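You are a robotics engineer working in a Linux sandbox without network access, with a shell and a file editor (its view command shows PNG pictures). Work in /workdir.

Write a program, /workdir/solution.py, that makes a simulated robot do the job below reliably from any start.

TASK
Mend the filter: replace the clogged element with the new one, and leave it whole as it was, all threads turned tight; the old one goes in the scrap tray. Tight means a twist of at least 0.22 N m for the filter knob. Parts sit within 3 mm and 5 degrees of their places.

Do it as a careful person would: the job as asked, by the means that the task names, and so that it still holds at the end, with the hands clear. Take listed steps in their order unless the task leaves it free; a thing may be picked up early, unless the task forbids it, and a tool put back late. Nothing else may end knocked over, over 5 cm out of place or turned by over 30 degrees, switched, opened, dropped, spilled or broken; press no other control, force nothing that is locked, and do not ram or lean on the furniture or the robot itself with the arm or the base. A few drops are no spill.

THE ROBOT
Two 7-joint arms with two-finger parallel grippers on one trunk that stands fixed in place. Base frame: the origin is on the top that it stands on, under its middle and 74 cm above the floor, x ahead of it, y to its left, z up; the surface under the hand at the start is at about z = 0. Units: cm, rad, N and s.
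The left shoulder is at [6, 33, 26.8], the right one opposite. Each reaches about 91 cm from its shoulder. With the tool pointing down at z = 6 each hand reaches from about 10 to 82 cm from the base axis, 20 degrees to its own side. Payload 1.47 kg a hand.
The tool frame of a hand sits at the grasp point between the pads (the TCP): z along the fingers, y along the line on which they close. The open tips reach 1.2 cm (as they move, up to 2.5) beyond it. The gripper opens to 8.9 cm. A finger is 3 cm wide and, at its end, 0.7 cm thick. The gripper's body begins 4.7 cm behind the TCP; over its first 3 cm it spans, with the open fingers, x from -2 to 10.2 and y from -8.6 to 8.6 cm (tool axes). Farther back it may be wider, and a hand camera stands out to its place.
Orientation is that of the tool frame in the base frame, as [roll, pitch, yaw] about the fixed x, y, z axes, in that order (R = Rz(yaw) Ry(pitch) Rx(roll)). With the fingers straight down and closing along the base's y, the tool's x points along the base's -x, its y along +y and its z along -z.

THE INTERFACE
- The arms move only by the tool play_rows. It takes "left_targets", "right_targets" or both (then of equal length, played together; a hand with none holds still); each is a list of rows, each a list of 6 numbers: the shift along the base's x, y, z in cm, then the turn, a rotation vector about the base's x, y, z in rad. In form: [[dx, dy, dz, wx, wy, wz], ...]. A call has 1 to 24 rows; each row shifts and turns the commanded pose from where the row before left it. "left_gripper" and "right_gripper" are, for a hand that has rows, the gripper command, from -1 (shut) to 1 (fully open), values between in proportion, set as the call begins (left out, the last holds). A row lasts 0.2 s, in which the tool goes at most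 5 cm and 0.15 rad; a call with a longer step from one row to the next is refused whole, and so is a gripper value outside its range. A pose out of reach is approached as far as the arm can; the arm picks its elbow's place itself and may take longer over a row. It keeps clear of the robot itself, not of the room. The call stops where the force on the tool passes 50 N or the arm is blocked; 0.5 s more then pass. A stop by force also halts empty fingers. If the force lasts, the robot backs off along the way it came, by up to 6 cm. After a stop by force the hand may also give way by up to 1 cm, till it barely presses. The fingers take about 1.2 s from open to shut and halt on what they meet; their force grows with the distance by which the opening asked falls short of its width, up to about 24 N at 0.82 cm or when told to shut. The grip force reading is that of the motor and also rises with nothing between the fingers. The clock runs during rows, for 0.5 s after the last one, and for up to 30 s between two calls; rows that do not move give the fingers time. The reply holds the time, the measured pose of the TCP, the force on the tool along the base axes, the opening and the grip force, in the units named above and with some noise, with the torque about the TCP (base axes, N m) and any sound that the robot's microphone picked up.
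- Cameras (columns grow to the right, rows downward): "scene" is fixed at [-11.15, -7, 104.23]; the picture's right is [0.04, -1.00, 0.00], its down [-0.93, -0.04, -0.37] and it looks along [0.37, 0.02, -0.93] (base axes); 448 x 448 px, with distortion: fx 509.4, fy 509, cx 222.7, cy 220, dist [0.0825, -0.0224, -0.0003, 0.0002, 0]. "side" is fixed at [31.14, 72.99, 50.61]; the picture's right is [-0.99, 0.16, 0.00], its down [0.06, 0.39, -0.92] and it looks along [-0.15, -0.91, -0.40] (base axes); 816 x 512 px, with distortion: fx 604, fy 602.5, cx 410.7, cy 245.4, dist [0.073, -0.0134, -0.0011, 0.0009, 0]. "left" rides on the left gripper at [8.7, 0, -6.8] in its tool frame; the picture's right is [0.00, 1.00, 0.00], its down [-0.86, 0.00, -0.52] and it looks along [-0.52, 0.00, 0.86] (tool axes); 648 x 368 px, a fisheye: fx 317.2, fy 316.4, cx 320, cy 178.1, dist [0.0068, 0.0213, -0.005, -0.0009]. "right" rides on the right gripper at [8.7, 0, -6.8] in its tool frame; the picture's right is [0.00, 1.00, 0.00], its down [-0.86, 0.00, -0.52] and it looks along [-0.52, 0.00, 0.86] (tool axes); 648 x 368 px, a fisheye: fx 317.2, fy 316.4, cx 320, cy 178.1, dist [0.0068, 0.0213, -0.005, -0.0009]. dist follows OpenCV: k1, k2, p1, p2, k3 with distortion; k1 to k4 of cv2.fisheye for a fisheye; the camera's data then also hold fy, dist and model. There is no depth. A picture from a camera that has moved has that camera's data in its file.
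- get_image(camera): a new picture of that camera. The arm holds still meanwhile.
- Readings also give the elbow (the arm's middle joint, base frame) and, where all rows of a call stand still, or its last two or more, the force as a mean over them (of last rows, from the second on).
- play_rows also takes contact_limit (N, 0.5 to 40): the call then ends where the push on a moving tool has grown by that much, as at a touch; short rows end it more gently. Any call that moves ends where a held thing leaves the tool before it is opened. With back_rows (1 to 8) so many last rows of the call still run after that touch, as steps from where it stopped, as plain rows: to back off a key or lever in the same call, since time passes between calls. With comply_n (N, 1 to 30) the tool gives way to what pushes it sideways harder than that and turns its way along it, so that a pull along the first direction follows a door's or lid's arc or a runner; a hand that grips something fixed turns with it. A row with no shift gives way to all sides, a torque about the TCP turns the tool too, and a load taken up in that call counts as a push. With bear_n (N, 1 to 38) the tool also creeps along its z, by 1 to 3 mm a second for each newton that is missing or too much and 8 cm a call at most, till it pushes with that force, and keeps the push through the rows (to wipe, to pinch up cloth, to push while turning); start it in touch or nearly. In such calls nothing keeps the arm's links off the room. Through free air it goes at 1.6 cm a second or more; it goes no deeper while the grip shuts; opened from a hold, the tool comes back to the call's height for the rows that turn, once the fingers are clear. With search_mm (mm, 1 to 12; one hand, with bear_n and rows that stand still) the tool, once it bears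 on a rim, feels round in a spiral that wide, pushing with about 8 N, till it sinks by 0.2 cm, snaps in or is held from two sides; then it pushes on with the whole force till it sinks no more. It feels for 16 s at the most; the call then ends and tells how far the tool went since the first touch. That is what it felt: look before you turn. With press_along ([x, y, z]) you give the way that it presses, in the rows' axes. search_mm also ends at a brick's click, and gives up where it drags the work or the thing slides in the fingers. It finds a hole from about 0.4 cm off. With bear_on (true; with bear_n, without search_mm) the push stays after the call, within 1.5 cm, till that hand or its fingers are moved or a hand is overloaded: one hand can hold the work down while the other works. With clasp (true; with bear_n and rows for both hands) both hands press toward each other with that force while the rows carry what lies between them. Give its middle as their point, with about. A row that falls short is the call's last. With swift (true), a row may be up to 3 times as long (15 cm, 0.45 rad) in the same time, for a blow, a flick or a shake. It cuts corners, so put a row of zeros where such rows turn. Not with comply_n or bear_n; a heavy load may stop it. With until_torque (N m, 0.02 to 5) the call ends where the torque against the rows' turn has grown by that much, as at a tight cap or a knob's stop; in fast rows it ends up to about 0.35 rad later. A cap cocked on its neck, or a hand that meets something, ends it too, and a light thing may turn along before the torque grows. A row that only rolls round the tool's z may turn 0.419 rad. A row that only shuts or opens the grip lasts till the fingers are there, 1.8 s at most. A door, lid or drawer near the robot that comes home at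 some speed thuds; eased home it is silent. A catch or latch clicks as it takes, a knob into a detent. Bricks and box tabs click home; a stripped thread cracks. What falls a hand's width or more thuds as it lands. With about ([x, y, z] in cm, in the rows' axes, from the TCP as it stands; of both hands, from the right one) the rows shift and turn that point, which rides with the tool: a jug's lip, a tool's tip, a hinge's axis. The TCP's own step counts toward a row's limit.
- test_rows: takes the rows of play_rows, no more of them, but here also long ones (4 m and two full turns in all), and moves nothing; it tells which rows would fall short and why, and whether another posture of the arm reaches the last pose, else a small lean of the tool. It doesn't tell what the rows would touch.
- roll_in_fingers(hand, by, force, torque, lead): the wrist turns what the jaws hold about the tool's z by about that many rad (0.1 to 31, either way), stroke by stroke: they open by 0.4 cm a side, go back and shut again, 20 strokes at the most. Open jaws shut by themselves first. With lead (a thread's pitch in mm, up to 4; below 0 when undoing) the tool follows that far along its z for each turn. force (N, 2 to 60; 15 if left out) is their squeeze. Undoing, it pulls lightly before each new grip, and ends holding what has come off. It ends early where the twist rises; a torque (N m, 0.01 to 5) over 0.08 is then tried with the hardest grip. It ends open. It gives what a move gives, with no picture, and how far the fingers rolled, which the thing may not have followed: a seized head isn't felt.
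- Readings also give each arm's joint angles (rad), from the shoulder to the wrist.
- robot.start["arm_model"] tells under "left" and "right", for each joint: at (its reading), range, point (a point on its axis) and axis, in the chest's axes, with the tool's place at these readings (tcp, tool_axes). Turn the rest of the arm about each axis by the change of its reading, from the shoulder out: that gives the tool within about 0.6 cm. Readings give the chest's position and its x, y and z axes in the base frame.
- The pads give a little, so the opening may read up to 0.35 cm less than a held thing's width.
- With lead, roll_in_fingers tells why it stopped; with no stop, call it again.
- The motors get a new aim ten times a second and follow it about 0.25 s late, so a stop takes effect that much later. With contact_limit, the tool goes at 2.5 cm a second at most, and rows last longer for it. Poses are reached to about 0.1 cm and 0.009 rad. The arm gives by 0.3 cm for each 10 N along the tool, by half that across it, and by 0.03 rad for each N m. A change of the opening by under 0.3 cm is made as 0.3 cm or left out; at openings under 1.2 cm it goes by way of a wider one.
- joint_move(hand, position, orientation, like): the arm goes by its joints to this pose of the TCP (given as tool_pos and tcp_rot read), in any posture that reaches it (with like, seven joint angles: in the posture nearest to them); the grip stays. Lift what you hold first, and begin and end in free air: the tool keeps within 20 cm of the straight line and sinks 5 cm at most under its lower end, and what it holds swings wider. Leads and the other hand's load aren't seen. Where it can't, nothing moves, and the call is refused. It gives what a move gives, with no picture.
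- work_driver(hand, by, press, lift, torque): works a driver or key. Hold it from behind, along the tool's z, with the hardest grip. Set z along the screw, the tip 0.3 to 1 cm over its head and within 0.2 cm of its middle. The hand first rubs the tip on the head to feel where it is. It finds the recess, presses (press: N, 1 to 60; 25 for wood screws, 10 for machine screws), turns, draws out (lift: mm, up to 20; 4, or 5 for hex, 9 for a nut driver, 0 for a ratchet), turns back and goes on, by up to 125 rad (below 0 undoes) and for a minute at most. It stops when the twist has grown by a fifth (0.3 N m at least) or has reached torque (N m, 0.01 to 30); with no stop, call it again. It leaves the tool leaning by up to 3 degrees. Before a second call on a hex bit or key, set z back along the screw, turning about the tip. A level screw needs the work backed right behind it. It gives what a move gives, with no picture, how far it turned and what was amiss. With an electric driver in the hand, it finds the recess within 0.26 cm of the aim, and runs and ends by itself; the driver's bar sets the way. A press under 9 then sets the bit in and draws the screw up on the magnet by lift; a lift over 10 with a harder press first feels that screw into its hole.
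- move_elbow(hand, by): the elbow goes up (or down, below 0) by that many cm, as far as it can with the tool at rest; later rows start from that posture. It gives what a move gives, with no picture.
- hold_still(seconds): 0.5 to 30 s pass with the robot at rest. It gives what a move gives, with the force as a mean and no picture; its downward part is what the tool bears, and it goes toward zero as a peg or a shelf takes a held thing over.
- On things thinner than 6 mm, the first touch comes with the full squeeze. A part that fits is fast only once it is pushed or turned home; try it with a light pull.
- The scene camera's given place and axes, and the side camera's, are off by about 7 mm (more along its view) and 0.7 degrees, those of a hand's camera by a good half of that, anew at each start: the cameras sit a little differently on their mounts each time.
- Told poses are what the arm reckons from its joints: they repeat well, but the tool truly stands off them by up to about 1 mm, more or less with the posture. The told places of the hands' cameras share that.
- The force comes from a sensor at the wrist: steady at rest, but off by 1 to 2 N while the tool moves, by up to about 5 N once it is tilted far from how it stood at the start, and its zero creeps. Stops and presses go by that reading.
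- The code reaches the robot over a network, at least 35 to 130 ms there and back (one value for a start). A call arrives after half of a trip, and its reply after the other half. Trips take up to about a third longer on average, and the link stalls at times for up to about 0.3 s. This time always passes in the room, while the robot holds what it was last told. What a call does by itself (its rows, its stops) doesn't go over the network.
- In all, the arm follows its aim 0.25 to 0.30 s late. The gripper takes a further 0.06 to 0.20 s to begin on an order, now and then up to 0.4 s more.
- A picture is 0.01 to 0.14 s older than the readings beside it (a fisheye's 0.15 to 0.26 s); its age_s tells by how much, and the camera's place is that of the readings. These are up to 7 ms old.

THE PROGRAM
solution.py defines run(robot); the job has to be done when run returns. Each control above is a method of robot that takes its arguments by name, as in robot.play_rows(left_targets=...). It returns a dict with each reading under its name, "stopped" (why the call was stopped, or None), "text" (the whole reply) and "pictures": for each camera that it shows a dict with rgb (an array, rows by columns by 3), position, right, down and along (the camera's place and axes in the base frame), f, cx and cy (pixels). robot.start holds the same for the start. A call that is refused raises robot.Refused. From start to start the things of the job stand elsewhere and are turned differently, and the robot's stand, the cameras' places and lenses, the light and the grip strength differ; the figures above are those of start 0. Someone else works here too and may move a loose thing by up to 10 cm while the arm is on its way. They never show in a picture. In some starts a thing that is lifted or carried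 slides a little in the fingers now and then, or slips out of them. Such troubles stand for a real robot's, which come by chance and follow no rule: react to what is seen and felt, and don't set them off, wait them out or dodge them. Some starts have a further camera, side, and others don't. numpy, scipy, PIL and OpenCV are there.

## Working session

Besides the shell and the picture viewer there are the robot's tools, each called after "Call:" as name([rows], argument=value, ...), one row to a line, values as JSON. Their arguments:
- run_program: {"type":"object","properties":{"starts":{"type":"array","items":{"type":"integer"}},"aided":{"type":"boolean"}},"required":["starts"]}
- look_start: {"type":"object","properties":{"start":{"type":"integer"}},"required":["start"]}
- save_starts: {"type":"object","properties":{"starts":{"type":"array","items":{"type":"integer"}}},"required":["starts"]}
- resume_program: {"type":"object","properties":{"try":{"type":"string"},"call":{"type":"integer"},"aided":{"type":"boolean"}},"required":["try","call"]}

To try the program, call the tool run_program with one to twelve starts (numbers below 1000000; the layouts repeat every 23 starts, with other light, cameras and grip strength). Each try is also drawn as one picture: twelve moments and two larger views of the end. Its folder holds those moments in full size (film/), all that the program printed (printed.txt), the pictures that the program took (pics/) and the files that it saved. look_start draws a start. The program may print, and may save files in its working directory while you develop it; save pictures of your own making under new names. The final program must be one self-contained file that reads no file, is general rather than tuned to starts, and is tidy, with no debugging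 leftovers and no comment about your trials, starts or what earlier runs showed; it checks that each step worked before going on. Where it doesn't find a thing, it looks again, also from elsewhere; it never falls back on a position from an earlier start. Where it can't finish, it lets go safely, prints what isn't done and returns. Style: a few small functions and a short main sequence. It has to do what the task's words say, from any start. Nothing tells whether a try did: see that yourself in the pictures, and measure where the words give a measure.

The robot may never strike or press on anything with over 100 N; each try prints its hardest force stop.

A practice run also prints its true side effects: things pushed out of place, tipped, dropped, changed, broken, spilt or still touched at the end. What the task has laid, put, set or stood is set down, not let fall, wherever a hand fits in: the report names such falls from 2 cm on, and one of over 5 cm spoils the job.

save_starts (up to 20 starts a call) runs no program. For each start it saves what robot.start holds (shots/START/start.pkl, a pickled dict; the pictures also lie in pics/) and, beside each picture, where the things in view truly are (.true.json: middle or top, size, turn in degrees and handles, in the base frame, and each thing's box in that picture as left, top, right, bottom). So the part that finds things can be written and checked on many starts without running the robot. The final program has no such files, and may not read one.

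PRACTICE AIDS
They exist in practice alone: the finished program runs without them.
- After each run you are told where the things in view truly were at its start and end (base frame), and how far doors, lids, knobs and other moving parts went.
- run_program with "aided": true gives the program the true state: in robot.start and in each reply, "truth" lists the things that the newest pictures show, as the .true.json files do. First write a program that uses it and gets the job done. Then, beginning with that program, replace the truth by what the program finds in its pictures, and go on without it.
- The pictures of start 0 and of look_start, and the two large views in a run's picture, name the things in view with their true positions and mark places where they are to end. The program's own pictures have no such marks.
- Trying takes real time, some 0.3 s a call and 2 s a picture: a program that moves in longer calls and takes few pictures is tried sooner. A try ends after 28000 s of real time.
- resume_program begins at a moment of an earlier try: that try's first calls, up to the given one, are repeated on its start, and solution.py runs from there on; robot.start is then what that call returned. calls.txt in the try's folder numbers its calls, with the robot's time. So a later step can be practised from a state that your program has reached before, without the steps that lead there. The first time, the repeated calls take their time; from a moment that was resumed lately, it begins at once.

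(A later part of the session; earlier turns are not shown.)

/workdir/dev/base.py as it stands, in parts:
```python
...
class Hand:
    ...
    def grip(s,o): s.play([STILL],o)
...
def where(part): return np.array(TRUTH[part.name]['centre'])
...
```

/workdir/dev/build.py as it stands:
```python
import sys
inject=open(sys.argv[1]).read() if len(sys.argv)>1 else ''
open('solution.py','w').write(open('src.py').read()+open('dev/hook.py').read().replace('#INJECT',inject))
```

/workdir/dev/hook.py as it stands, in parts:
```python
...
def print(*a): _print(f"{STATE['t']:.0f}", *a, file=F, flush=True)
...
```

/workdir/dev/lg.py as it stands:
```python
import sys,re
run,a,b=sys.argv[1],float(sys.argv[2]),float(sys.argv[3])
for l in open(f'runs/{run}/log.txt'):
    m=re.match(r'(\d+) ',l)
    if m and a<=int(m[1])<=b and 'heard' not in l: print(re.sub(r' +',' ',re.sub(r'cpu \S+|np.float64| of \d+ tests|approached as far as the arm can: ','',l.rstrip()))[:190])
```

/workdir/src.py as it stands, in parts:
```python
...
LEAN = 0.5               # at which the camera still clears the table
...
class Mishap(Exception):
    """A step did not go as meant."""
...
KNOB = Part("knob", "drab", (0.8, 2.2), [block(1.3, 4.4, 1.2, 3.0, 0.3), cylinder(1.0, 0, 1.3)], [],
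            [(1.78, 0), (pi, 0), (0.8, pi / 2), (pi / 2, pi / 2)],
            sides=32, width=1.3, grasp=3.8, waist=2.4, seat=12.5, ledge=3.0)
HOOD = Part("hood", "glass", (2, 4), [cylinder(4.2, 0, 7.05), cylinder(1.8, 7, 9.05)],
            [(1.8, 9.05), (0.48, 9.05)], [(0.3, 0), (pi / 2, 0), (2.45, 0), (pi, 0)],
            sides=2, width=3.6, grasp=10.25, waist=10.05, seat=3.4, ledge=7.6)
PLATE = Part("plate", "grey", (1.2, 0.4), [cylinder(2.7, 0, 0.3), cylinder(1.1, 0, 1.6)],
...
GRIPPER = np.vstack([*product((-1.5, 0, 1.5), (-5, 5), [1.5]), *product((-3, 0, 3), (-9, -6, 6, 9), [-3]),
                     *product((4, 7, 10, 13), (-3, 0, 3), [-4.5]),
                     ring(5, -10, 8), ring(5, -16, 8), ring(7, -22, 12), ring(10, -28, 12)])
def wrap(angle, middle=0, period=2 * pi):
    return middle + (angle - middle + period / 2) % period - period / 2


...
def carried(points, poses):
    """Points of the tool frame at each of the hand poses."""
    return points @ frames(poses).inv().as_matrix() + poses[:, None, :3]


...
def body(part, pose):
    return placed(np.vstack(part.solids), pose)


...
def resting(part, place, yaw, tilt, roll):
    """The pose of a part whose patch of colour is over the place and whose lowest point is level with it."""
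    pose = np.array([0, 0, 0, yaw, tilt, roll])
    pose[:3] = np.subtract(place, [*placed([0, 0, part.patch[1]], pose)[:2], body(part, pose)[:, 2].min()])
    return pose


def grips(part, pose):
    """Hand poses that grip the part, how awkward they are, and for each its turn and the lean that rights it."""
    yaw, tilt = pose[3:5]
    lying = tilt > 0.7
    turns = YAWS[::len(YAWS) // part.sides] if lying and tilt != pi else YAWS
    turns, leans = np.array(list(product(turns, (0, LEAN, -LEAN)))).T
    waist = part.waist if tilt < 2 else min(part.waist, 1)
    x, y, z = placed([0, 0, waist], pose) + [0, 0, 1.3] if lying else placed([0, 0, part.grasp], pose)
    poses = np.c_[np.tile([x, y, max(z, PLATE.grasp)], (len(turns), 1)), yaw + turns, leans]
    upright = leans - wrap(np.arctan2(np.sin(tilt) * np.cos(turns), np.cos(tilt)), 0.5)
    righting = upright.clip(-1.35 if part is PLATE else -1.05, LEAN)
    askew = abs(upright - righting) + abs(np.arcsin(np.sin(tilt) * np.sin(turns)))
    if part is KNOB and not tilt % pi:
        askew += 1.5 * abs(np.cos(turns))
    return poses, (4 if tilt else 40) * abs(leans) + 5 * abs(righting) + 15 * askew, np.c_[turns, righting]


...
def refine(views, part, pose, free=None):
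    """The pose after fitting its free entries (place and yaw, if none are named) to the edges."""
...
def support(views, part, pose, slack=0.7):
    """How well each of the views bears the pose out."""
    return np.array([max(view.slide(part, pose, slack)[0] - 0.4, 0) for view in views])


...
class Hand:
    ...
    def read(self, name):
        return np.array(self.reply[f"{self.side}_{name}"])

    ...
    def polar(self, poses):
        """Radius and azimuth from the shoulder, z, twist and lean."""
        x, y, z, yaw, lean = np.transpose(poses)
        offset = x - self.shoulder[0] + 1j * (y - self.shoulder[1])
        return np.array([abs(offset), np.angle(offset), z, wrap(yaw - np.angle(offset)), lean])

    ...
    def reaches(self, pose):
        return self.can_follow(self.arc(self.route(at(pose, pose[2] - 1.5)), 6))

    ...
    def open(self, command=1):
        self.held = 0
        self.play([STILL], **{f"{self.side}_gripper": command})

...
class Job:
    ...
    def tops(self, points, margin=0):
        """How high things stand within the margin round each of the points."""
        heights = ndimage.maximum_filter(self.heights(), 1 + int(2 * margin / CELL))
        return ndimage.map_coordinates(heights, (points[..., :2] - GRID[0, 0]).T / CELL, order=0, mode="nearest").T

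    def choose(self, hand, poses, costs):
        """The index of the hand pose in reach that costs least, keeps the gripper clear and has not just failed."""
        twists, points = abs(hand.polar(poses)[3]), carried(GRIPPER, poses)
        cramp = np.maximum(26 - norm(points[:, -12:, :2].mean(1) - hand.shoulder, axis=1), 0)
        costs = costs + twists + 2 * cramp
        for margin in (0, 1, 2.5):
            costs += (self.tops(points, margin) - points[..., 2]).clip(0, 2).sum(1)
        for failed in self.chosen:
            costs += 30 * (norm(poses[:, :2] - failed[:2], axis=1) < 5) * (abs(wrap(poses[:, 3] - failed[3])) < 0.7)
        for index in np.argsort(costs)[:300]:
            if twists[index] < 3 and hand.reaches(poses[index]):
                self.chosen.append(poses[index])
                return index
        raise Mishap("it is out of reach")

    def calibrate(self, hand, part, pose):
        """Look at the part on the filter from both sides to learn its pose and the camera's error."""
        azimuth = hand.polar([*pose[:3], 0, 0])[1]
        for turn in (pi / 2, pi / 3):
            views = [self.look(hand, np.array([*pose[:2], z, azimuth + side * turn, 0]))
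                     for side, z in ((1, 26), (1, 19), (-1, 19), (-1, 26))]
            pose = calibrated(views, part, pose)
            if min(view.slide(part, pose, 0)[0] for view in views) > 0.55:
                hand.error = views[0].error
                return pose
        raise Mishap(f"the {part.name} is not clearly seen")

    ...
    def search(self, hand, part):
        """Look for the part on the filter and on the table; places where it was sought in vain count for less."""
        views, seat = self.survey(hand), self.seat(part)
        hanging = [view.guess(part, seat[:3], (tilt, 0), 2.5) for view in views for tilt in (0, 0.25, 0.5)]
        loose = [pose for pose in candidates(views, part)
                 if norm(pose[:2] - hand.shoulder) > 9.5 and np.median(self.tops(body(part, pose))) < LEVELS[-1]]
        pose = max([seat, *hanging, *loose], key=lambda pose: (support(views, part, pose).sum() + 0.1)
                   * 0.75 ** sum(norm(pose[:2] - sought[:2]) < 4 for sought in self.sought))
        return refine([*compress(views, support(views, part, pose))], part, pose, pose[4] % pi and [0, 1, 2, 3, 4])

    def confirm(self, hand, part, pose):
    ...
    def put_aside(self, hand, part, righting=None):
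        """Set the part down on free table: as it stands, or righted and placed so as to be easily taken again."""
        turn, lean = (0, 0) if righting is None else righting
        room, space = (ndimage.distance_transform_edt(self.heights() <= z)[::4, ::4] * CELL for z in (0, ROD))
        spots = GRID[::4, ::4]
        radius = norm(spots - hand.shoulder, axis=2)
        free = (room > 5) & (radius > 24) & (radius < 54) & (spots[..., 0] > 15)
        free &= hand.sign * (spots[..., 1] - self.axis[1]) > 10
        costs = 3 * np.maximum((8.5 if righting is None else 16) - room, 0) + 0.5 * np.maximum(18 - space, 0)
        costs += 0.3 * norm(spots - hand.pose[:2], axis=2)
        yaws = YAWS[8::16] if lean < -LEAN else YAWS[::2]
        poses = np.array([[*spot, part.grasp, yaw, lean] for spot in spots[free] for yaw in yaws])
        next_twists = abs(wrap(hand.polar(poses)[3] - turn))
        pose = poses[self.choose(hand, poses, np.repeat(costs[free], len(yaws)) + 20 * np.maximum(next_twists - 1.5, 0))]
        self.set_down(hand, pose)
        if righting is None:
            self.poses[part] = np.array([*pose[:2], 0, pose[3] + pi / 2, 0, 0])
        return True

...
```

View /workdir/v/a.png

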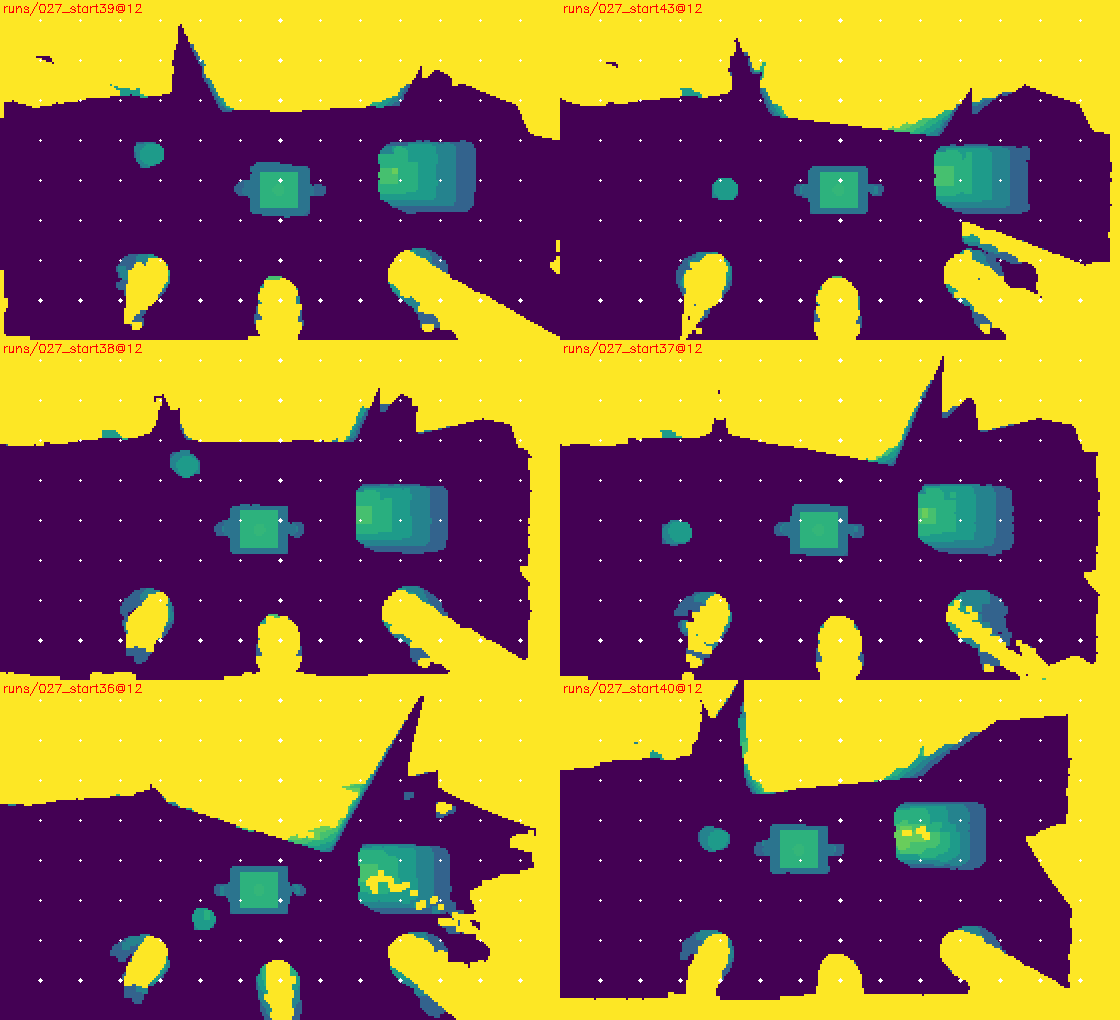

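```bash
cd /workdir && cp src.py dev/src_v7.py && python - <<'EOF'
s=open('src.py').read()
def rep(a,b):
    global s
    assert s.count(a)==1,a
    s=s.replace(a,b)
rep("(2.45, 0), (pi, 0)],\n            sides=2","(2.58, 0), (pi, 0)],\n            sides=2")
rep("""        return refine([*compress(views, support(views, part, pose))], part, pose, pose[4] % pi and [0, 1, 2, 3, 4])
""","""        views = [*compress(views, support(views, part, pose))]
        if pose[4] % pi and part is not KNOB:
            pose = refine(views, part, pose, [0, 1, 2, 3, 4])
            pose[2] -= min(body(part, pose)[:, 2].min(), 0)
        return refine(views, part, pose)
""")
rep("""        free = (room > 5) & (radius > 24) & (radius < 54) & (spots[..., 0] > 15)
        free &= hand.sign * (spots[..., 1] - self.axis[1]) > 10
        costs = 3 * np.maximum((8.5 if righting is None else 16) - room, 0) + 0.5 * np.maximum(18 - space, 0)
        costs += 0.3 * norm(spots - hand.pose[:2], axis=2)
""","""        free = (room > 5) & (radius > 24) & (radius < 54) & (spots[..., 0] > 15) & (abs(spots[..., 1]) < 51)
        free &= hand.sign * (spots[..., 1] - self.axis[1]) > 10
        costs = 3 * np.maximum(8.5 - room, 0) + 0.3 * norm(spots - hand.pose[:2], axis=2)
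        costs += (0.5 if righting is None else 1.5) * np.maximum(16 - space, 0) + abs(lean) * np.maximum(14 - room, 0)
""")
rep("""    askew = abs(upright - righting) + abs(np.arcsin(np.sin(tilt) * np.sin(turns)))
""","""    askew = abs(upright - righting) + abs(np.arcsin(np.sin(tilt) * np.sin(turns)))
    futile = (askew > 0.65) & (tilt < 2)
""")
rep("""    return poses, (4 if tilt else 40) * abs(leans) + 5 * abs(righting) + 15 * askew, np.c_[turns, righting]
""","""    costs = (4 if tilt else 40) * abs(leans) + 5 * abs(righting) + 15 * askew
    return poses, costs, np.c_[turns, np.where(futile, leans, righting)]
""")
open('src.py','w').write(s)
EOF
python dev/build.py && python -c "
import src as S, numpy as np
np.set_printoptions(suppress=True,precision=2)
for part,t in ((S.KNOB,1.78),(S.HOOD,np.pi/2),(S.NEW,np.pi/2),(S.PLATE,1.0),(S.HOOD,2.58)):
    p,c,r=S.grips(part,S.resting(part,(30,20,0),0,t,0)); i=np.argsort(c)[:8]; print(part.name); print(np.c_[p[i,4],c[i],r[i]])
"
```

```text
knob
[[ 0.5  10.7   0.   -1.05]
 [ 0.5  13.64  0.2  -1.05]
 [ 0.5  13.64  6.09 -1.05]
 [ 0.   16.2   0.    0.  ]
 [-0.5  16.2   3.14 -0.5 ]
 [ 0.5  16.71  0.39 -1.05]
 [ 0.5  16.71  5.89 -1.05]
 [ 0.   19.14  0.2   0.  ]]
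hood
[[ 0.5   7.56  0.   -1.05]
 [ 0.   13.06  0.   -1.05]
 [-0.5  13.06  3.14  0.5 ]
 [ 0.   18.56  3.14  0.  ]
 [-0.5  22.56  0.   -0.5 ]
 [ 0.5  28.06  3.14  0.5 ]]
new element
[[ 0.5   7.56  0.   -1.05]
 [ 0.   13.06  0.   -1.05]
 [-0.5  13.06  3.14  0.5 ]
 [ 0.   18.56  3.14  0.  ]
 [-0.5  22.56  0.   -0.5 ]
 [ 0.5  26.99  1.57  0.5 ]
 [ 0.   27.49  1.57  0.  ]
 [ 0.5  28.06  3.14  0.5 ]]
plate
[[ 0.5   4.5   0.   -0.5 ]
 [-0.5   4.5   3.14  0.5 ]
 [ 0.    5.    0.   -1.  ]
 [ 0.5   6.93  0.2  -0.49]
 [-0.5   6.93  3.34  0.49]
 [-0.5   6.93  2.95  0.49]
 [ 0.5   6.93  6.09 -0.49]
 [ 0.    7.43  0.2  -0.99]]
hood
[[ 0.5  22.7   0.   -1.05]
 [ 0.   28.2   0.   -1.05]
 [-0.5  28.2   3.14  0.5 ]
 [ 0.   33.7   3.14  0.5 ]
 [-0.5  37.7   0.   -1.05]
 [ 0.5  43.2   3.14  0.5 ]]
```

```bash
cd /workdir && python - <<'EOF'
s=open('src.py').read()
def rep(a,b):
    global s
    assert s.count(a)==1,a
    s=s.replace(a,b)
rep("np.c_[turns, np.where(futile, leans, righting)]","np.c_[turns * futile, np.where(futile, leans, righting)]")
rep('''    """Hand poses that grip the part, how awkward they are, and for each its turn and the lean that rights it."""
''','''    """Hand poses that grip the part, what they cost, and their rightings.

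    A righting is the lean at which to set the part down, and how far the hand is then turned from its next grip.
    """
''')
a=s.index("    def choose(self"); b=s.index("    def calibrate(self")
s=s[:a]+'''    def awkwardness(self, hand, poses):
        """What each hand pose costs for its twist, and for bringing the gripper near to things or the shoulder."""
        points = carried(GRIPPER, poses)
        cramp = np.maximum(26 - norm(points[:, -12:, :2].mean(1) - hand.shoulder, axis=1), 0)
        depths = sum((self.tops(points, margin) - points[..., 2]).clip(0, 2).sum(1) for margin in (0, 1, 2.5))
        return abs(hand.polar(poses)[3]) + 2 * cramp + depths

    def choose(self, hand, poses, costs):
        """The index of the hand pose in reach that costs least, is not awkward and has not just failed."""
        costs = costs + self.awkwardness(hand, poses)
        for failed in self.chosen:
            costs += 30 * (norm(poses[:, :2] - failed[:2], axis=1) < 5) * (abs(wrap(poses[:, 3] - failed[3])) < 0.7)
        for index in np.argsort(costs)[:300]:
            if abs(hand.polar(poses[index])[3]) < 3 and hand.reaches(poses[index]):
                self.chosen.append(poses[index])
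                return index
        raise Mishap("it is out of reach")

'''+s[b:]
rep("""        next_twists = abs(wrap(hand.polar(poses)[3] - turn))
        pose = poses[self.choose(hand, poses, np.repeat(costs[free], len(yaws)) + 20 * np.maximum(next_twists - 1.5, 0))]
""","""        costs = np.repeat(costs[free], len(yaws))
        if righting is not None:
            costs += 2 * self.awkwardness(hand, poses + [0, 0, 0, -turn, LEAN - lean])
        pose = poses[self.choose(hand, poses, costs)]
""")
open('src.py','w').write(s)
EOF
python dev/build.py
```

```text
(no output)
```

Call:
run_program(starts=[51,52,53,54,55,56,57,58,59,60,61,62], aided=true)

```text
start 51: the program ran to its end; ended at 744 s after 425 calls; force stops 0; side effects: none; picture: runs/028_start51/film.png
truly, at the start (base frame, cm): new element middle [35.3, 24.1, 2.8], turned 45.0 degrees; hold-down plate middle [27.3, 5.0, 9.7], turned -90.0 degrees; filter hood middle [27.3, 5.0, 7.9], turned -90.0 degrees; filter knob middle [27.3, 5.0, 14.0], turned -90.0 degrees; clogged element middle [27.3, 5.0, 6.2], turned -90.0 degrees; tray top [30.8, -28.0, 0.4], turned -90.0 degrees; leaflet middle [57.1, -2.2, 13.3], turned -87.0 degrees; scrap tray middle [30.8, -28.0, 1.8], turned -90.0 degrees
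truly, at the end (base frame, cm): new element middle [27.2, 5.0, 6.2], turned 79.0 degrees; hold-down plate middle [27.4, 5.1, 9.7], turned -78.0 degrees; filter hood middle [27.4, 5.0, 7.9], turned -78.0 degrees; filter knob middle [27.3, 5.0, 13.9], turned 89.0 degrees; clogged element middle [31.0, -27.5, 3.2], turned -134.0 degrees; tray top [30.8, -28.0, 0.4], turned -90.0 degrees; tool box lid middle [60.2, 52.0, 16.7], turned to -0.0 degrees (shut 0.0, open 105.0); scrap tray middle [30.8, -28.0, 1.8], turned -90.0 degrees; tool box middle [60.3, 52.0, 6.2], turned -87.0 degrees
truly, parts that move: tool box lid turns from 0 (shut) to 105 (open) degrees: -0 at the start, -0 to -0 on the way, -0 at the end

start 52: the program ran to its end; ended at 782 s after 429 calls; force stops 0; side effects: none; picture: runs/028_start52/film.png
truly, at the start (base frame, cm): new element middle [30.2, 38.0, 2.8], turned -160.0 degrees; hold-down plate middle [27.3, 10.0, 9.7], turned -90.0 degrees; filter hood middle [27.3, 10.0, 7.9], turned -90.0 degrees; filter knob middle [27.3, 10.0, 14.0], turned -90.0 degrees; clogged element middle [27.3, 10.0, 6.2], turned -90.0 degrees; tray top [30.8, -23.0, 0.4], turned -90.0 degrees; leaflet middle [53.7, 2.3, 13.3], turned -77.0 degrees; tool box lid middle [60.2, 57.0, 16.7], turned to -0.0 degrees (shut 0.0, open 105.0)
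truly, at the end (base frame, cm): new element middle [27.3, 10.1, 6.2], turned 65.0 degrees; hold-down plate middle [27.3, 10.1, 9.7], turned -123.0 degrees; filter hood middle [27.3, 10.0, 7.9], turned -79.0 degrees; filter knob middle [27.3, 10.0, 13.9], turned 87.0 degrees; clogged element middle [31.0, -22.5, 3.2], turned -136.0 degrees; tray top [30.8, -23.0, 0.4], turned -90.0 degrees; tool box lid middle [60.2, 57.0, 16.7], turned to -0.0 degrees (shut 0.0, open 105.0); scrap tray middle [30.8, -23.0, 1.8], turned -90.0 degrees; tool box middle [60.3, 57.0, 6.2], turned -87.0 degrees
truly, parts that move: tool box lid turns from 0 (shut) to 105 (open) degrees: -0 at the start, -0 to -0 on the way, -0 at the end

start 53: the program ran to its end; ended at 1287 s after 672 calls; force stops 0; side effects: none; picture: runs/028_start53/film.png
truly, at the start (base frame, cm): new element middle [28.4, 35.0, 2.8], turned -42.0 degrees; hold-down plate middle [22.3, 0.0, 9.7], turned -90.0 degrees; filter hood middle [22.3, 0.0, 7.9], turned -90.0 degrees; filter knob middle [22.3, 0.0, 14.0], turned -90.0 degrees; clogged element middle [22.3, 0.0, 6.2], turned -90.0 degrees; tray top [25.8, -33.0, 0.4], turned -90.0 degrees; leaflet middle [51.3, -3.0, 13.3], turned -83.0 degrees; scrap tray middle [25.8, -33.0, 1.8], turned -90.0 degrees; tool box lid middle [55.2, 47.0, 16.7], turned to -0.0 degrees (shut 0.0, open 105.0)
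truly, at the end (base frame, cm): new element middle [22.3, 0.0, 6.2], turned -53.0 degrees; hold-down plate middle [22.3, 0.0, 9.7], turned -79.0 degrees; filter hood middle [22.2, 0.3, 8.6], turned 135.0 degrees; filter knob middle [28.0, 18.0, 1.5], turned 113.0 degrees; clogged element middle [25.9, -32.5, 3.2], turned -158.0 degrees; tray top [25.8, -33.0, 0.4], turned -90.0 degrees; leaflet middle [51.3, -3.0, 13.3], turned -83.0 degrees; scrap tray middle [25.8, -33.0, 1.8], turned -90.0 degrees
truly, parts that move: tool box lid turns from 0 (shut) to 105 (open) degrees: -0 at the start, -0 to -0 on the way, -0 at the end

start 54: the program ran to its end; ended at 804 s after 458 calls; force stops 0; side effects: none; picture: runs/028_start54/film.png
truly, at the start (base frame, cm): new element middle [30.9, 16.2, 2.8], turned 154.0 degrees; hold-down plate middle [22.3, 0.0, 9.7], turned -90.0 degrees; filter hood middle [22.3, 0.0, 7.9], turned -90.0 degrees; filter knob middle [22.3, 0.0, 14.0], turned -90.0 degrees; clogged element middle [22.3, 0.0, 6.2], turned -90.0 degrees; tray top [25.8, -33.0, 0.4], turned -90.0 degrees; leaflet middle [52.4, -2.7, 13.3], turned -96.0 degrees; scrap tray middle [25.8, -33.0, 1.8], turned -90.0 degrees
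truly, at the end (base frame, cm): new element middle [22.2, 0.0, 6.2], turned 155.0 degrees; hold-down plate middle [22.2, 0.1, 9.7], turned -90.0 degrees; filter hood middle [22.3, -0.1, 7.9], turned -90.0 degrees; filter knob middle [22.3, 0.0, 13.9], turned 91.0 degrees; clogged element middle [24.5, -33.7, 3.2], turned 157.0 degrees; tray top [25.8, -33.0, 0.4], turned -90.0 degrees; tool box lid middle [55.2, 47.0, 16.7], turned to -0.0 degrees (shut 0.0, open 105.0); scrap tray middle [25.8, -33.0, 1.8], turned -90.0 degrees; tool box middle [55.3, 47.0, 6.2], turned -87.0 degrees
truly, parts that move: tool box lid turns from 0 (shut) to 105 (open) degrees: -0 at the start, -0 to -0 on the way, -0 at the end

start 55: the program ran to its end; ended at 696 s after 427 calls; force stops 0; side effects: none; picture: runs/028_start55/film.png
truly, at the start (base frame, cm): new element middle [41.7, 30.3, 2.8], turned -121.0 degrees; hold-down plate middle [32.3, 0.0, 9.7], turned -90.0 degrees; filter hood middle [32.3, 0.0, 7.9], turned -90.0 degrees; filter knob middle [32.3, 0.0, 14.0], turned -90.0 degrees; clogged element middle [32.3, 0.0, 6.2], turned -90.0 degrees; tray top [35.8, -33.0, 0.4], turned -90.0 degrees; leaflet middle [58.9, -2.1, 13.3], turned -93.0 degrees; scrap tray middle [35.8, -33.0, 1.8], turned -90.0 degrees
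truly, at the end (base frame, cm): new element middle [32.3, 0.1, 6.2], turned 114.0 degrees; hold-down plate middle [32.3, 0.1, 9.7], turned -77.0 degrees; filter hood middle [32.3, 0.0, 7.9], turned -99.0 degrees; filter knob middle [32.3, 0.0, 13.9], turned 90.0 degrees; clogged element middle [35.9, -33.0, 3.2], turned -147.0 degrees; tray top [35.8, -33.0, 0.4], turned -90.0 degrees; scrap tray middle [35.8, -33.0, 1.8], turned -90.0 degrees; tool box lid middle [65.2, 47.0, 16.7], turned to -0.0 degrees (shut 0.0, open 105.0)
truly, parts that move: tool box lid turns from 0 (shut) to 105 (open) degrees: -0 at the start, -0 to -0 on the way, -0 at the end

start 56: the program ran to its end; ended at 724 s after 425 calls; force stops 0; side effects: none; picture: runs/028_start56/film.png
truly, at the start (base frame, cm): new element middle [14.9, 10.6, 2.8], turned -162.0 degrees; hold-down plate middle [27.3, 0.0, 9.7], turned -90.0 degrees; filter hood middle [27.3, 0.0, 7.9], turned -90.0 degrees; filter knob middle [27.3, 0.0, 14.0], turned -90.0 degrees; clogged element middle [27.3, 0.0, 6.2], turned -90.0 degrees; tray top [30.8, -33.0, 0.4], turned -90.0 degrees; leaflet middle [57.5, -3.9, 13.3], turned -84.0 degrees; scrap tray middle [30.8, -33.0, 1.8], turned -90.0 degrees
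truly, at the end (base frame, cm): new element middle [27.3, 0.0, 6.2], turned -131.0 degrees; hold-down plate middle [27.2, 0.0, 9.7], turned -89.0 degrees; filter hood middle [27.3, -0.1, 7.9], turned -79.0 degrees; filter knob middle [27.3, 0.0, 13.9], turned 90.0 degrees; clogged element middle [30.5, -33.0, 3.2], turned -146.0 degrees; tray top [30.8, -33.0, 0.4], turned -90.0 degrees; scrap tray middle [30.8, -33.0, 1.8], turned -90.0 degrees; tool box lid middle [60.2, 47.0, 16.7], turned to -0.0 degrees (shut 0.0, open 105.0); tool box middle [60.3, 47.0, 6.2], turned -87.0 degrees
truly, parts that move: tool box lid turns from 0 (shut) to 105 (open) degrees: -0 at the start, -0 to -0 on the way, -0 at the end

start 57: the program ran to its end; ended at 724 s after 432 calls; force stops 0; side effects: none; picture: runs/028_start57/film.png
truly, at the start (base frame, cm): new element middle [28.6, 23.4, 2.8], turned 95.0 degrees; hold-down plate middle [27.3, 5.0, 9.7], turned -90.0 degrees; filter hood middle [27.3, 5.0, 7.9], turned -90.0 degrees; filter knob middle [27.3, 5.0, 14.0], turned -90.0 degrees; clogged element middle [27.3, 5.0, 6.2], turned -90.0 degrees; tray top [30.8, -28.0, 0.4], turned -90.0 degrees; leaflet middle [53.1, 5.7, 13.3], turned -99.0 degrees; scrap tray middle [30.8, -28.0, 1.8], turned -90.0 degrees
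truly, at the end (base frame, cm): new element middle [27.2, 5.0, 6.2], turned 39.0 degrees; hold-down plate middle [27.3, 5.1, 9.7], turned -78.0 degrees; filter hood middle [27.3, 5.1, 7.9], turned -101.0 degrees; filter knob middle [27.3, 5.0, 13.9], turned 89.0 degrees; clogged element middle [30.0, -28.0, 3.2], turned -135.0 degrees; tray top [30.8, -28.0, 0.4], turned -90.0 degrees; tool box lid middle [60.2, 52.0, 16.7], turned to -0.0 degrees (shut 0.0, open 105.0); scrap tray middle [30.8, -28.0, 1.8], turned -90.0 degrees; tool box middle [60.3, 52.0, 6.2], turned -87.0 degrees
truly, parts that move: tool box lid turns from 0 (shut) to 105 (open) degrees: -0 at the start, -0 to -0 on the way, -0 at the end

start 58: the program ran to its end; ended at 1286 s after 741 calls; force stops 0; side effects: none; picture: runs/028_start58/film.png
truly, at the start (base frame, cm): new element middle [28.8, 34.6, 2.8], turned -166.0 degrees; hold-down plate middle [27.3, 5.0, 9.7], turned -90.0 degrees; filter hood middle [27.3, 5.0, 7.9], turned -90.0 degrees; filter knob middle [27.3, 5.0, 14.0], turned -90.0 degrees; clogged element middle [27.3, 5.0, 6.2], turned -90.0 degrees; tray top [30.8, -28.0, 0.4], turned -90.0 degrees; leaflet middle [57.7, -3.1, 13.3], turned -102.0 degrees; scrap tray middle [30.8, -28.0, 1.8], turned -90.0 degrees
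truly, at the end (base frame, cm): new element middle [27.3, 5.0, 6.2], turned 59.0 degrees; hold-down plate middle [27.3, 5.0, 9.7], turned 1.0 degrees; filter hood middle [27.3, 4.9, 7.9], turned 34.0 degrees; filter knob middle [27.3, 5.0, 13.9], turned 92.0 degrees; clogged element middle [30.6, -28.5, 3.2], turned -135.0 degrees; tray top [30.8, -28.0, 0.4], turned -90.0 degrees; tool box lid middle [60.2, 52.0, 16.7], turned to -0.0 degrees (shut 0.0, open 105.0); scrap tray middle [30.8, -28.0, 1.8], turned -90.0 degrees; tool box middle [60.3, 52.0, 6.2], turned -87.0 degrees
truly, parts that move: tool box lid turns from 0 (shut) to 105 (open) degrees: -0 at the start, -0 to -0 on the way, -0 at the end

start 59: the program ran to its end; ended at 741 s after 426 calls; force stops 0; side effects: none; picture: runs/028_start59/film.png
truly, at the start (base frame, cm): new element middle [15.3, 18.6, 2.8], turned 5.0 degrees; hold-down plate middle [22.3, 5.0, 9.7], turned -90.0 degrees; filter hood middle [22.3, 5.0, 7.9], turned -90.0 degrees; filter knob middle [22.3, 5.0, 14.0], turned -90.0 degrees; clogged element middle [22.3, 5.0, 6.2], turned -90.0 degrees; tray top [25.8, -28.0, 0.4], turned -90.0 degrees; leaflet middle [46.2, 5.2, 13.3], turned -108.0 degrees; scrap tray middle [25.8, -28.0, 1.8], turned -90.0 degrees; tool box lid middle [55.2, 52.0, 16.7], turned to -0.0 degrees (shut 0.0, open 105.0)
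truly, at the end (base frame, cm): new element middle [22.3, 5.1, 6.2], turned -51.0 degrees; hold-down plate middle [22.3, 5.0, 9.7], turned -78.0 degrees; filter hood middle [22.3, 5.0, 7.9], turned -79.0 degrees; filter knob middle [22.3, 5.0, 13.9], turned 91.0 degrees; clogged element middle [26.0, -28.0, 3.2], turned -147.0 degrees; tool box lid middle [55.2, 52.0, 16.7], turned to -0.0 degrees (shut 0.0, open 105.0); scrap tray middle [25.8, -28.0, 1.8], turned -90.0 degrees; tool box middle [55.3, 52.0, 6.2], turned -87.0 degrees
truly, parts that move: tool box lid turns from 0 (shut) to 105 (open) degrees: -0 at the start, -0 to -0 on the way, -0 at the end

start 60: the program ran to its end; ended at 738 s after 395 calls; force stops 0; side effects: none; picture: runs/028_start60/film.png
truly, at the start (base frame, cm): new element middle [26.8, 40.0, 2.8], turned -73.0 degrees; hold-down plate middle [27.3, 5.0, 9.7], turned -90.0 degrees; filter hood middle [27.3, 5.0, 7.9], turned -90.0 degrees; filter knob middle [27.3, 5.0, 14.0], turned -90.0 degrees; clogged element middle [27.3, 5.0, 6.2], turned -90.0 degrees; tray top [30.8, -28.0, 0.4], turned -90.0 degrees; leaflet middle [56.8, 5.3, 13.3], turned -102.0 degrees; scrap tray middle [30.8, -28.0, 1.8], turned -90.0 degrees
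truly, at the end (base frame, cm): new element middle [27.3, 5.0, 6.2], turned -132.0 degrees; hold-down plate middle [27.3, 5.0, 9.7], turned -78.0 degrees; filter hood middle [27.4, 5.0, 7.9], turned -90.0 degrees; filter knob middle [27.3, 5.0, 13.9], turned 87.0 degrees; clogged element middle [31.0, -28.0, 3.2], turned -135.0 degrees; tool box lid middle [60.2, 52.0, 16.7], turned to -0.0 degrees (shut 0.0, open 105.0); scrap tray middle [30.8, -28.0, 1.8], turned -90.0 degrees; tool box middle [60.3, 52.0, 6.2], turned -87.0 degrees
truly, parts that move: tool box lid turns from 0 (shut) to 105 (open) degrees: -0 at the start, -0 to -0 on the way, -0 at the end

start 61: the program ran to its end; ended at 709 s after 427 calls; force stops 0; side effects: none; picture: runs/028_start61/film.png
truly, at the start (base frame, cm): new element middle [43.4, 23.4, 2.8], turned 27.0 degrees; hold-down plate middle [27.3, 5.0, 9.7], turned -90.0 degrees; filter hood middle [27.3, 5.0, 7.9], turned -90.0 degrees; filter knob middle [27.3, 5.0, 14.0], turned -90.0 degrees; clogged element middle [27.3, 5.0, 6.2], turned -90.0 degrees; tray top [30.8, -28.0, 0.4], turned -90.0 degrees; leaflet middle [59.5, 2.2, 13.3], turned -91.0 degrees; scrap tray middle [30.8, -28.0, 1.8], turned -90.0 degrees
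truly, at the end (base frame, cm): new element middle [27.3, 5.0, 6.2], turned 153.0 degrees; hold-down plate middle [27.4, 5.0, 9.7], turned -78.0 degrees; filter hood middle [27.3, 5.1, 7.9], turned -89.0 degrees; filter knob middle [27.3, 5.0, 13.9], turned 90.0 degrees; clogged element middle [29.9, -27.5, 3.2], turned -135.0 degrees; tray top [30.8, -28.0, 0.4], turned -90.0 degrees; tool box lid middle [60.2, 52.0, 16.7], turned to -0.0 degrees (shut 0.0, open 105.0); scrap tray middle [30.8, -28.0, 1.8], turned -90.0 degrees; tool box middle [60.3, 52.0, 6.2], turned -87.0 degrees
truly, parts that move: tool box lid turns from 0 (shut) to 105 (open) degrees: -0 at the start, -0 to -0 on the way, -0 at the end

start 62: the program ran to its end; ended at 1157 s after 658 calls; force stops 0; side effects: none; picture: runs/028_start62/film.png
truly, at the start (base frame, cm): new element middle [35.9, 32.0, 2.8], turned 35.0 degrees; hold-down plate middle [27.3, 0.0, 9.7], turned -90.0 degrees; filter hood middle [27.3, 0.0, 7.9], turned -90.0 degrees; filter knob middle [27.3, 0.0, 14.0], turned -90.0 degrees; clogged element middle [27.3, 0.0, 6.2], turned -90.0 degrees; tray top [30.8, -33.0, 0.4], turned -90.0 degrees; leaflet middle [56.6, -6.9, 13.3], turned -89.0 degrees; scrap tray middle [30.8, -33.0, 1.8], turned -90.0 degrees; tool box lid middle [60.2, 47.0, 16.7], turned to -0.0 degrees (shut 0.0, open 105.0)
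truly, at the end (base frame, cm): new element middle [27.3, 0.0, 6.2], turned 58.0 degrees; hold-down plate middle [27.4, -0.1, 9.7], turned -79.0 degrees; filter hood middle [27.4, 0.0, 7.9], turned -89.0 degrees; filter knob middle [27.3, 0.0, 13.9], turned -86.0 degrees; clogged element middle [30.0, -33.0, 3.2], turned -146.0 degrees; tray top [30.8, -33.0, 0.4], turned -90.0 degrees; scrap tray middle [30.8, -33.0, 1.8], turned -90.0 degrees; tool box lid middle [60.2, 47.0, 16.7], turned to -0.0 degrees (shut 0.0, open 105.0); tool box middle [60.3, 47.0, 6.2], turned -87.0 degrees
truly, parts that move: tool box lid turns from 0 (shut) to 105 (open) degrees: -0 at the start, -0 to -0 on the way, -0 at the end
```

```bash
cd /workdir; grep -h "END" runs/028*/log.txt; grep "The \|Stopped" runs/028*/log.txt | cut -c5-140; python dev/lg.py 028_start53 480 800 | grep -v "carry z\|out of reach"
```

```text
744 END 213 MB
782 END 213 MB
1287 END 213 MB
804 END 213 MB
696 END 213 MB
724 END 213 MB
724 END 214 MB
1286 END 313 MB
741 END 213 MB
738 END 213 MB
709 END 213 MB
1157 END 213 MB
/028_start52/log.txt:467 The plate: it slipped out of the fingers.
/028_start53/log.txt:479 The hood: it is no longer where it was.
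/028_start53/log.txt:582 The hood: it does not sit.
/028_start53/log.txt:619 The hood: it does not sit.
/028_start53/log.txt:659 The hood: it does not sit.
/028_start53/log.txt:697 The hood: it does not sit.
/028_start53/log.txt:736 The hood: it does not sit.
/028_start53/log.txt:774 The hood: it does not sit.
/028_start53/log.txt:812 The hood: it does not sit.
/028_start53/log.txt:850 The hood: it does not sit.
/028_start53/log.txt:888 The hood: it does not sit.
/028_start53/log.txt:926 The hood: it does not sit.
/028_start53/log.txt:964 The hood: it does not sit.
/028_start53/log.txt:974 The hood: it slipped out of the fingers.
/028_start53/log.txt:1049 The hood: it does not sit.
/028_start53/log.txt:1089 The hood: it does not sit.
/028_start53/log.txt:1128 The hood: it does not sit.
/028_start53/log.txt:1166 The hood: it does not sit.
/028_start53/log.txt:1204 The hood: it does not sit.
/028_start53/log.txt:1244 The hood: it does not sit.
/028_start53/log.txt:1282 The hood: it does not sit.
/028_start53/log.txt:1282 Stopped: the hood could not be brought to its place. Not done: close filter.
/028_start54/log.txt:350 The old element: it slipped out of the fingers.
/028_start58/log.txt:267 The plate: it slipped out of the fingers.
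/028_start58/log.txt:323 The plate: it slipped out of the fingers.
/028_start58/log.txt:611 The hood: it slipped out of the fingers.
/028_start58/log.txt:661 The hood: it is no longer where it was.
/028_start58/log.txt:710 The hood: it is no longer where it was.
/028_start58/log.txt:764 The hood: the fingers missed it.
/028_start58/log.txt:816 The hood: it is no longer where it was.
/028_start58/log.txt:871 The hood: it slipped out of the fingers.
/028_start58/log.txt:1012 The hood: it slipped out of the fingers.
/028_start62/log.txt:536 The knob: it slipped out of the fingers.
/028_start62/log.txt:773 The knob: it does not get tight.
506 search hood [26.27 24.91 0. 0. 0. 0. ] mid [26.27 24.91 4.53] truth [26.2, 25.0, 4.5] yaw 156.0 tilt 0 
506 choose [26.27 24.91 10.25 5.69 0. ] twist -0.21 7
523 confirm hood [26.26 24.85 0. 0. 0. 0. ] shift [-0.01 -0.06 0. ] truth [26.2, 25.0, 4.5] yaw 156.0 tilt 0
528 confirm hood [26.22 24.93 0. 0. 0. 0. ] shift [-0.04 0.08 0. ] truth [26.2, 25.0, 4.5] yaw 156.0 tilt 0
531 take hood True held 3.53 at [26.26 24.87 10.36 -0.59 -0. ]
531 choose [22.32 -0.02 13.65 5.11 0. ] twist -0.07 1
555 touch True z 14.53 to 12.45
572 >> ['the left tool went since the first touch: [0.04, -0.08, -0.09]']
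578 touch True z 14.07 to 12.30
582 feel 11.0 excess 0.77
582 The hood: it does not sit.
586 choose [22.32 -0.02 13.65 5.9 0. ] twist 0.73 2
594 take hood True held 3.53 at [22.5 -0.13 14.22 -0.39 -0. ]
595 touch True z 14.26 to 12.45
609 >> ['the left tool went since the first touch: [0.08, 0.03, -0.02]', 'stopped in row 2 (left hand): it sank and bears again, or is held from two sides; the commanded pose is now th']
615 touch True z 14.12 to 12.30
619 feel 11.0 excess 0.82
619 The hood: it does not sit.
623 choose [22.32 -0.02 13.65 5.11 0. ] twist -0.06 1
631 take hood True held 3.49 at [22.44 -0.17 14.19 -1.17 -0. ]
632 touch True z 14.22 to 12.45
649 >> ['the left tool went since the first touch: [-0.01, -0.13, -0.03]']
655 touch True z 14.07 to 12.30
659 feel 11.0 excess 0.77
659 The hood: it does not sit.
662 choose [22.32 -0.02 13.65 5.11 0. ] twist -0.06 1
669 take hood True held 3.49 at [22.43 -0.25 14.16 -1.18 -0. ]
670 touch True z 14.17 to 12.45
687 >> ['the left tool went since the first touch: [-0.04, -0.06, -0.01]']
693 touch True z 14.06 to 12.30
697 feel 11.0 excess 0.76
697 The hood: it does not sit.
700 choose [22.32 -0.02 13.65 5.11 0. ] twist -0.06 1
707 take hood True held 3.4 at [22.45 -0.27 14.21 -1.17 -0.01]
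708 touch True z 14.22 to 12.45
726 >> ['the left tool went since the first touch: [-0.11, -0.11, 0.02]']
731 touch True z 14.35 to 12.30
736 feel 11.0 excess 1.05
736 The hood: it does not sit.
739 choose [22.32 -0.02 13.65 5.11 0. ] twist -0.06 1
746 take hood True held 3.32 at [22.33 -0.22 14.21 -1.17 -0. ]
747 touch True z 14.22 to 12.45
764 >> ['the left tool went since the first touch: [0.12, -0.09, -0.01]']
770 touch True z 14.07 to 12.30
774 feel 11.0 excess 0.77
774 The hood: it does not sit.
777 choose [22.32 -0.02 13.65 5.11 0. ] twist -0.06 1
784 take hood True held 3.32 at [22.36 -0.19 14.18 -1.17 -0.01]
785 touch True z 14.22 to 12.45
```

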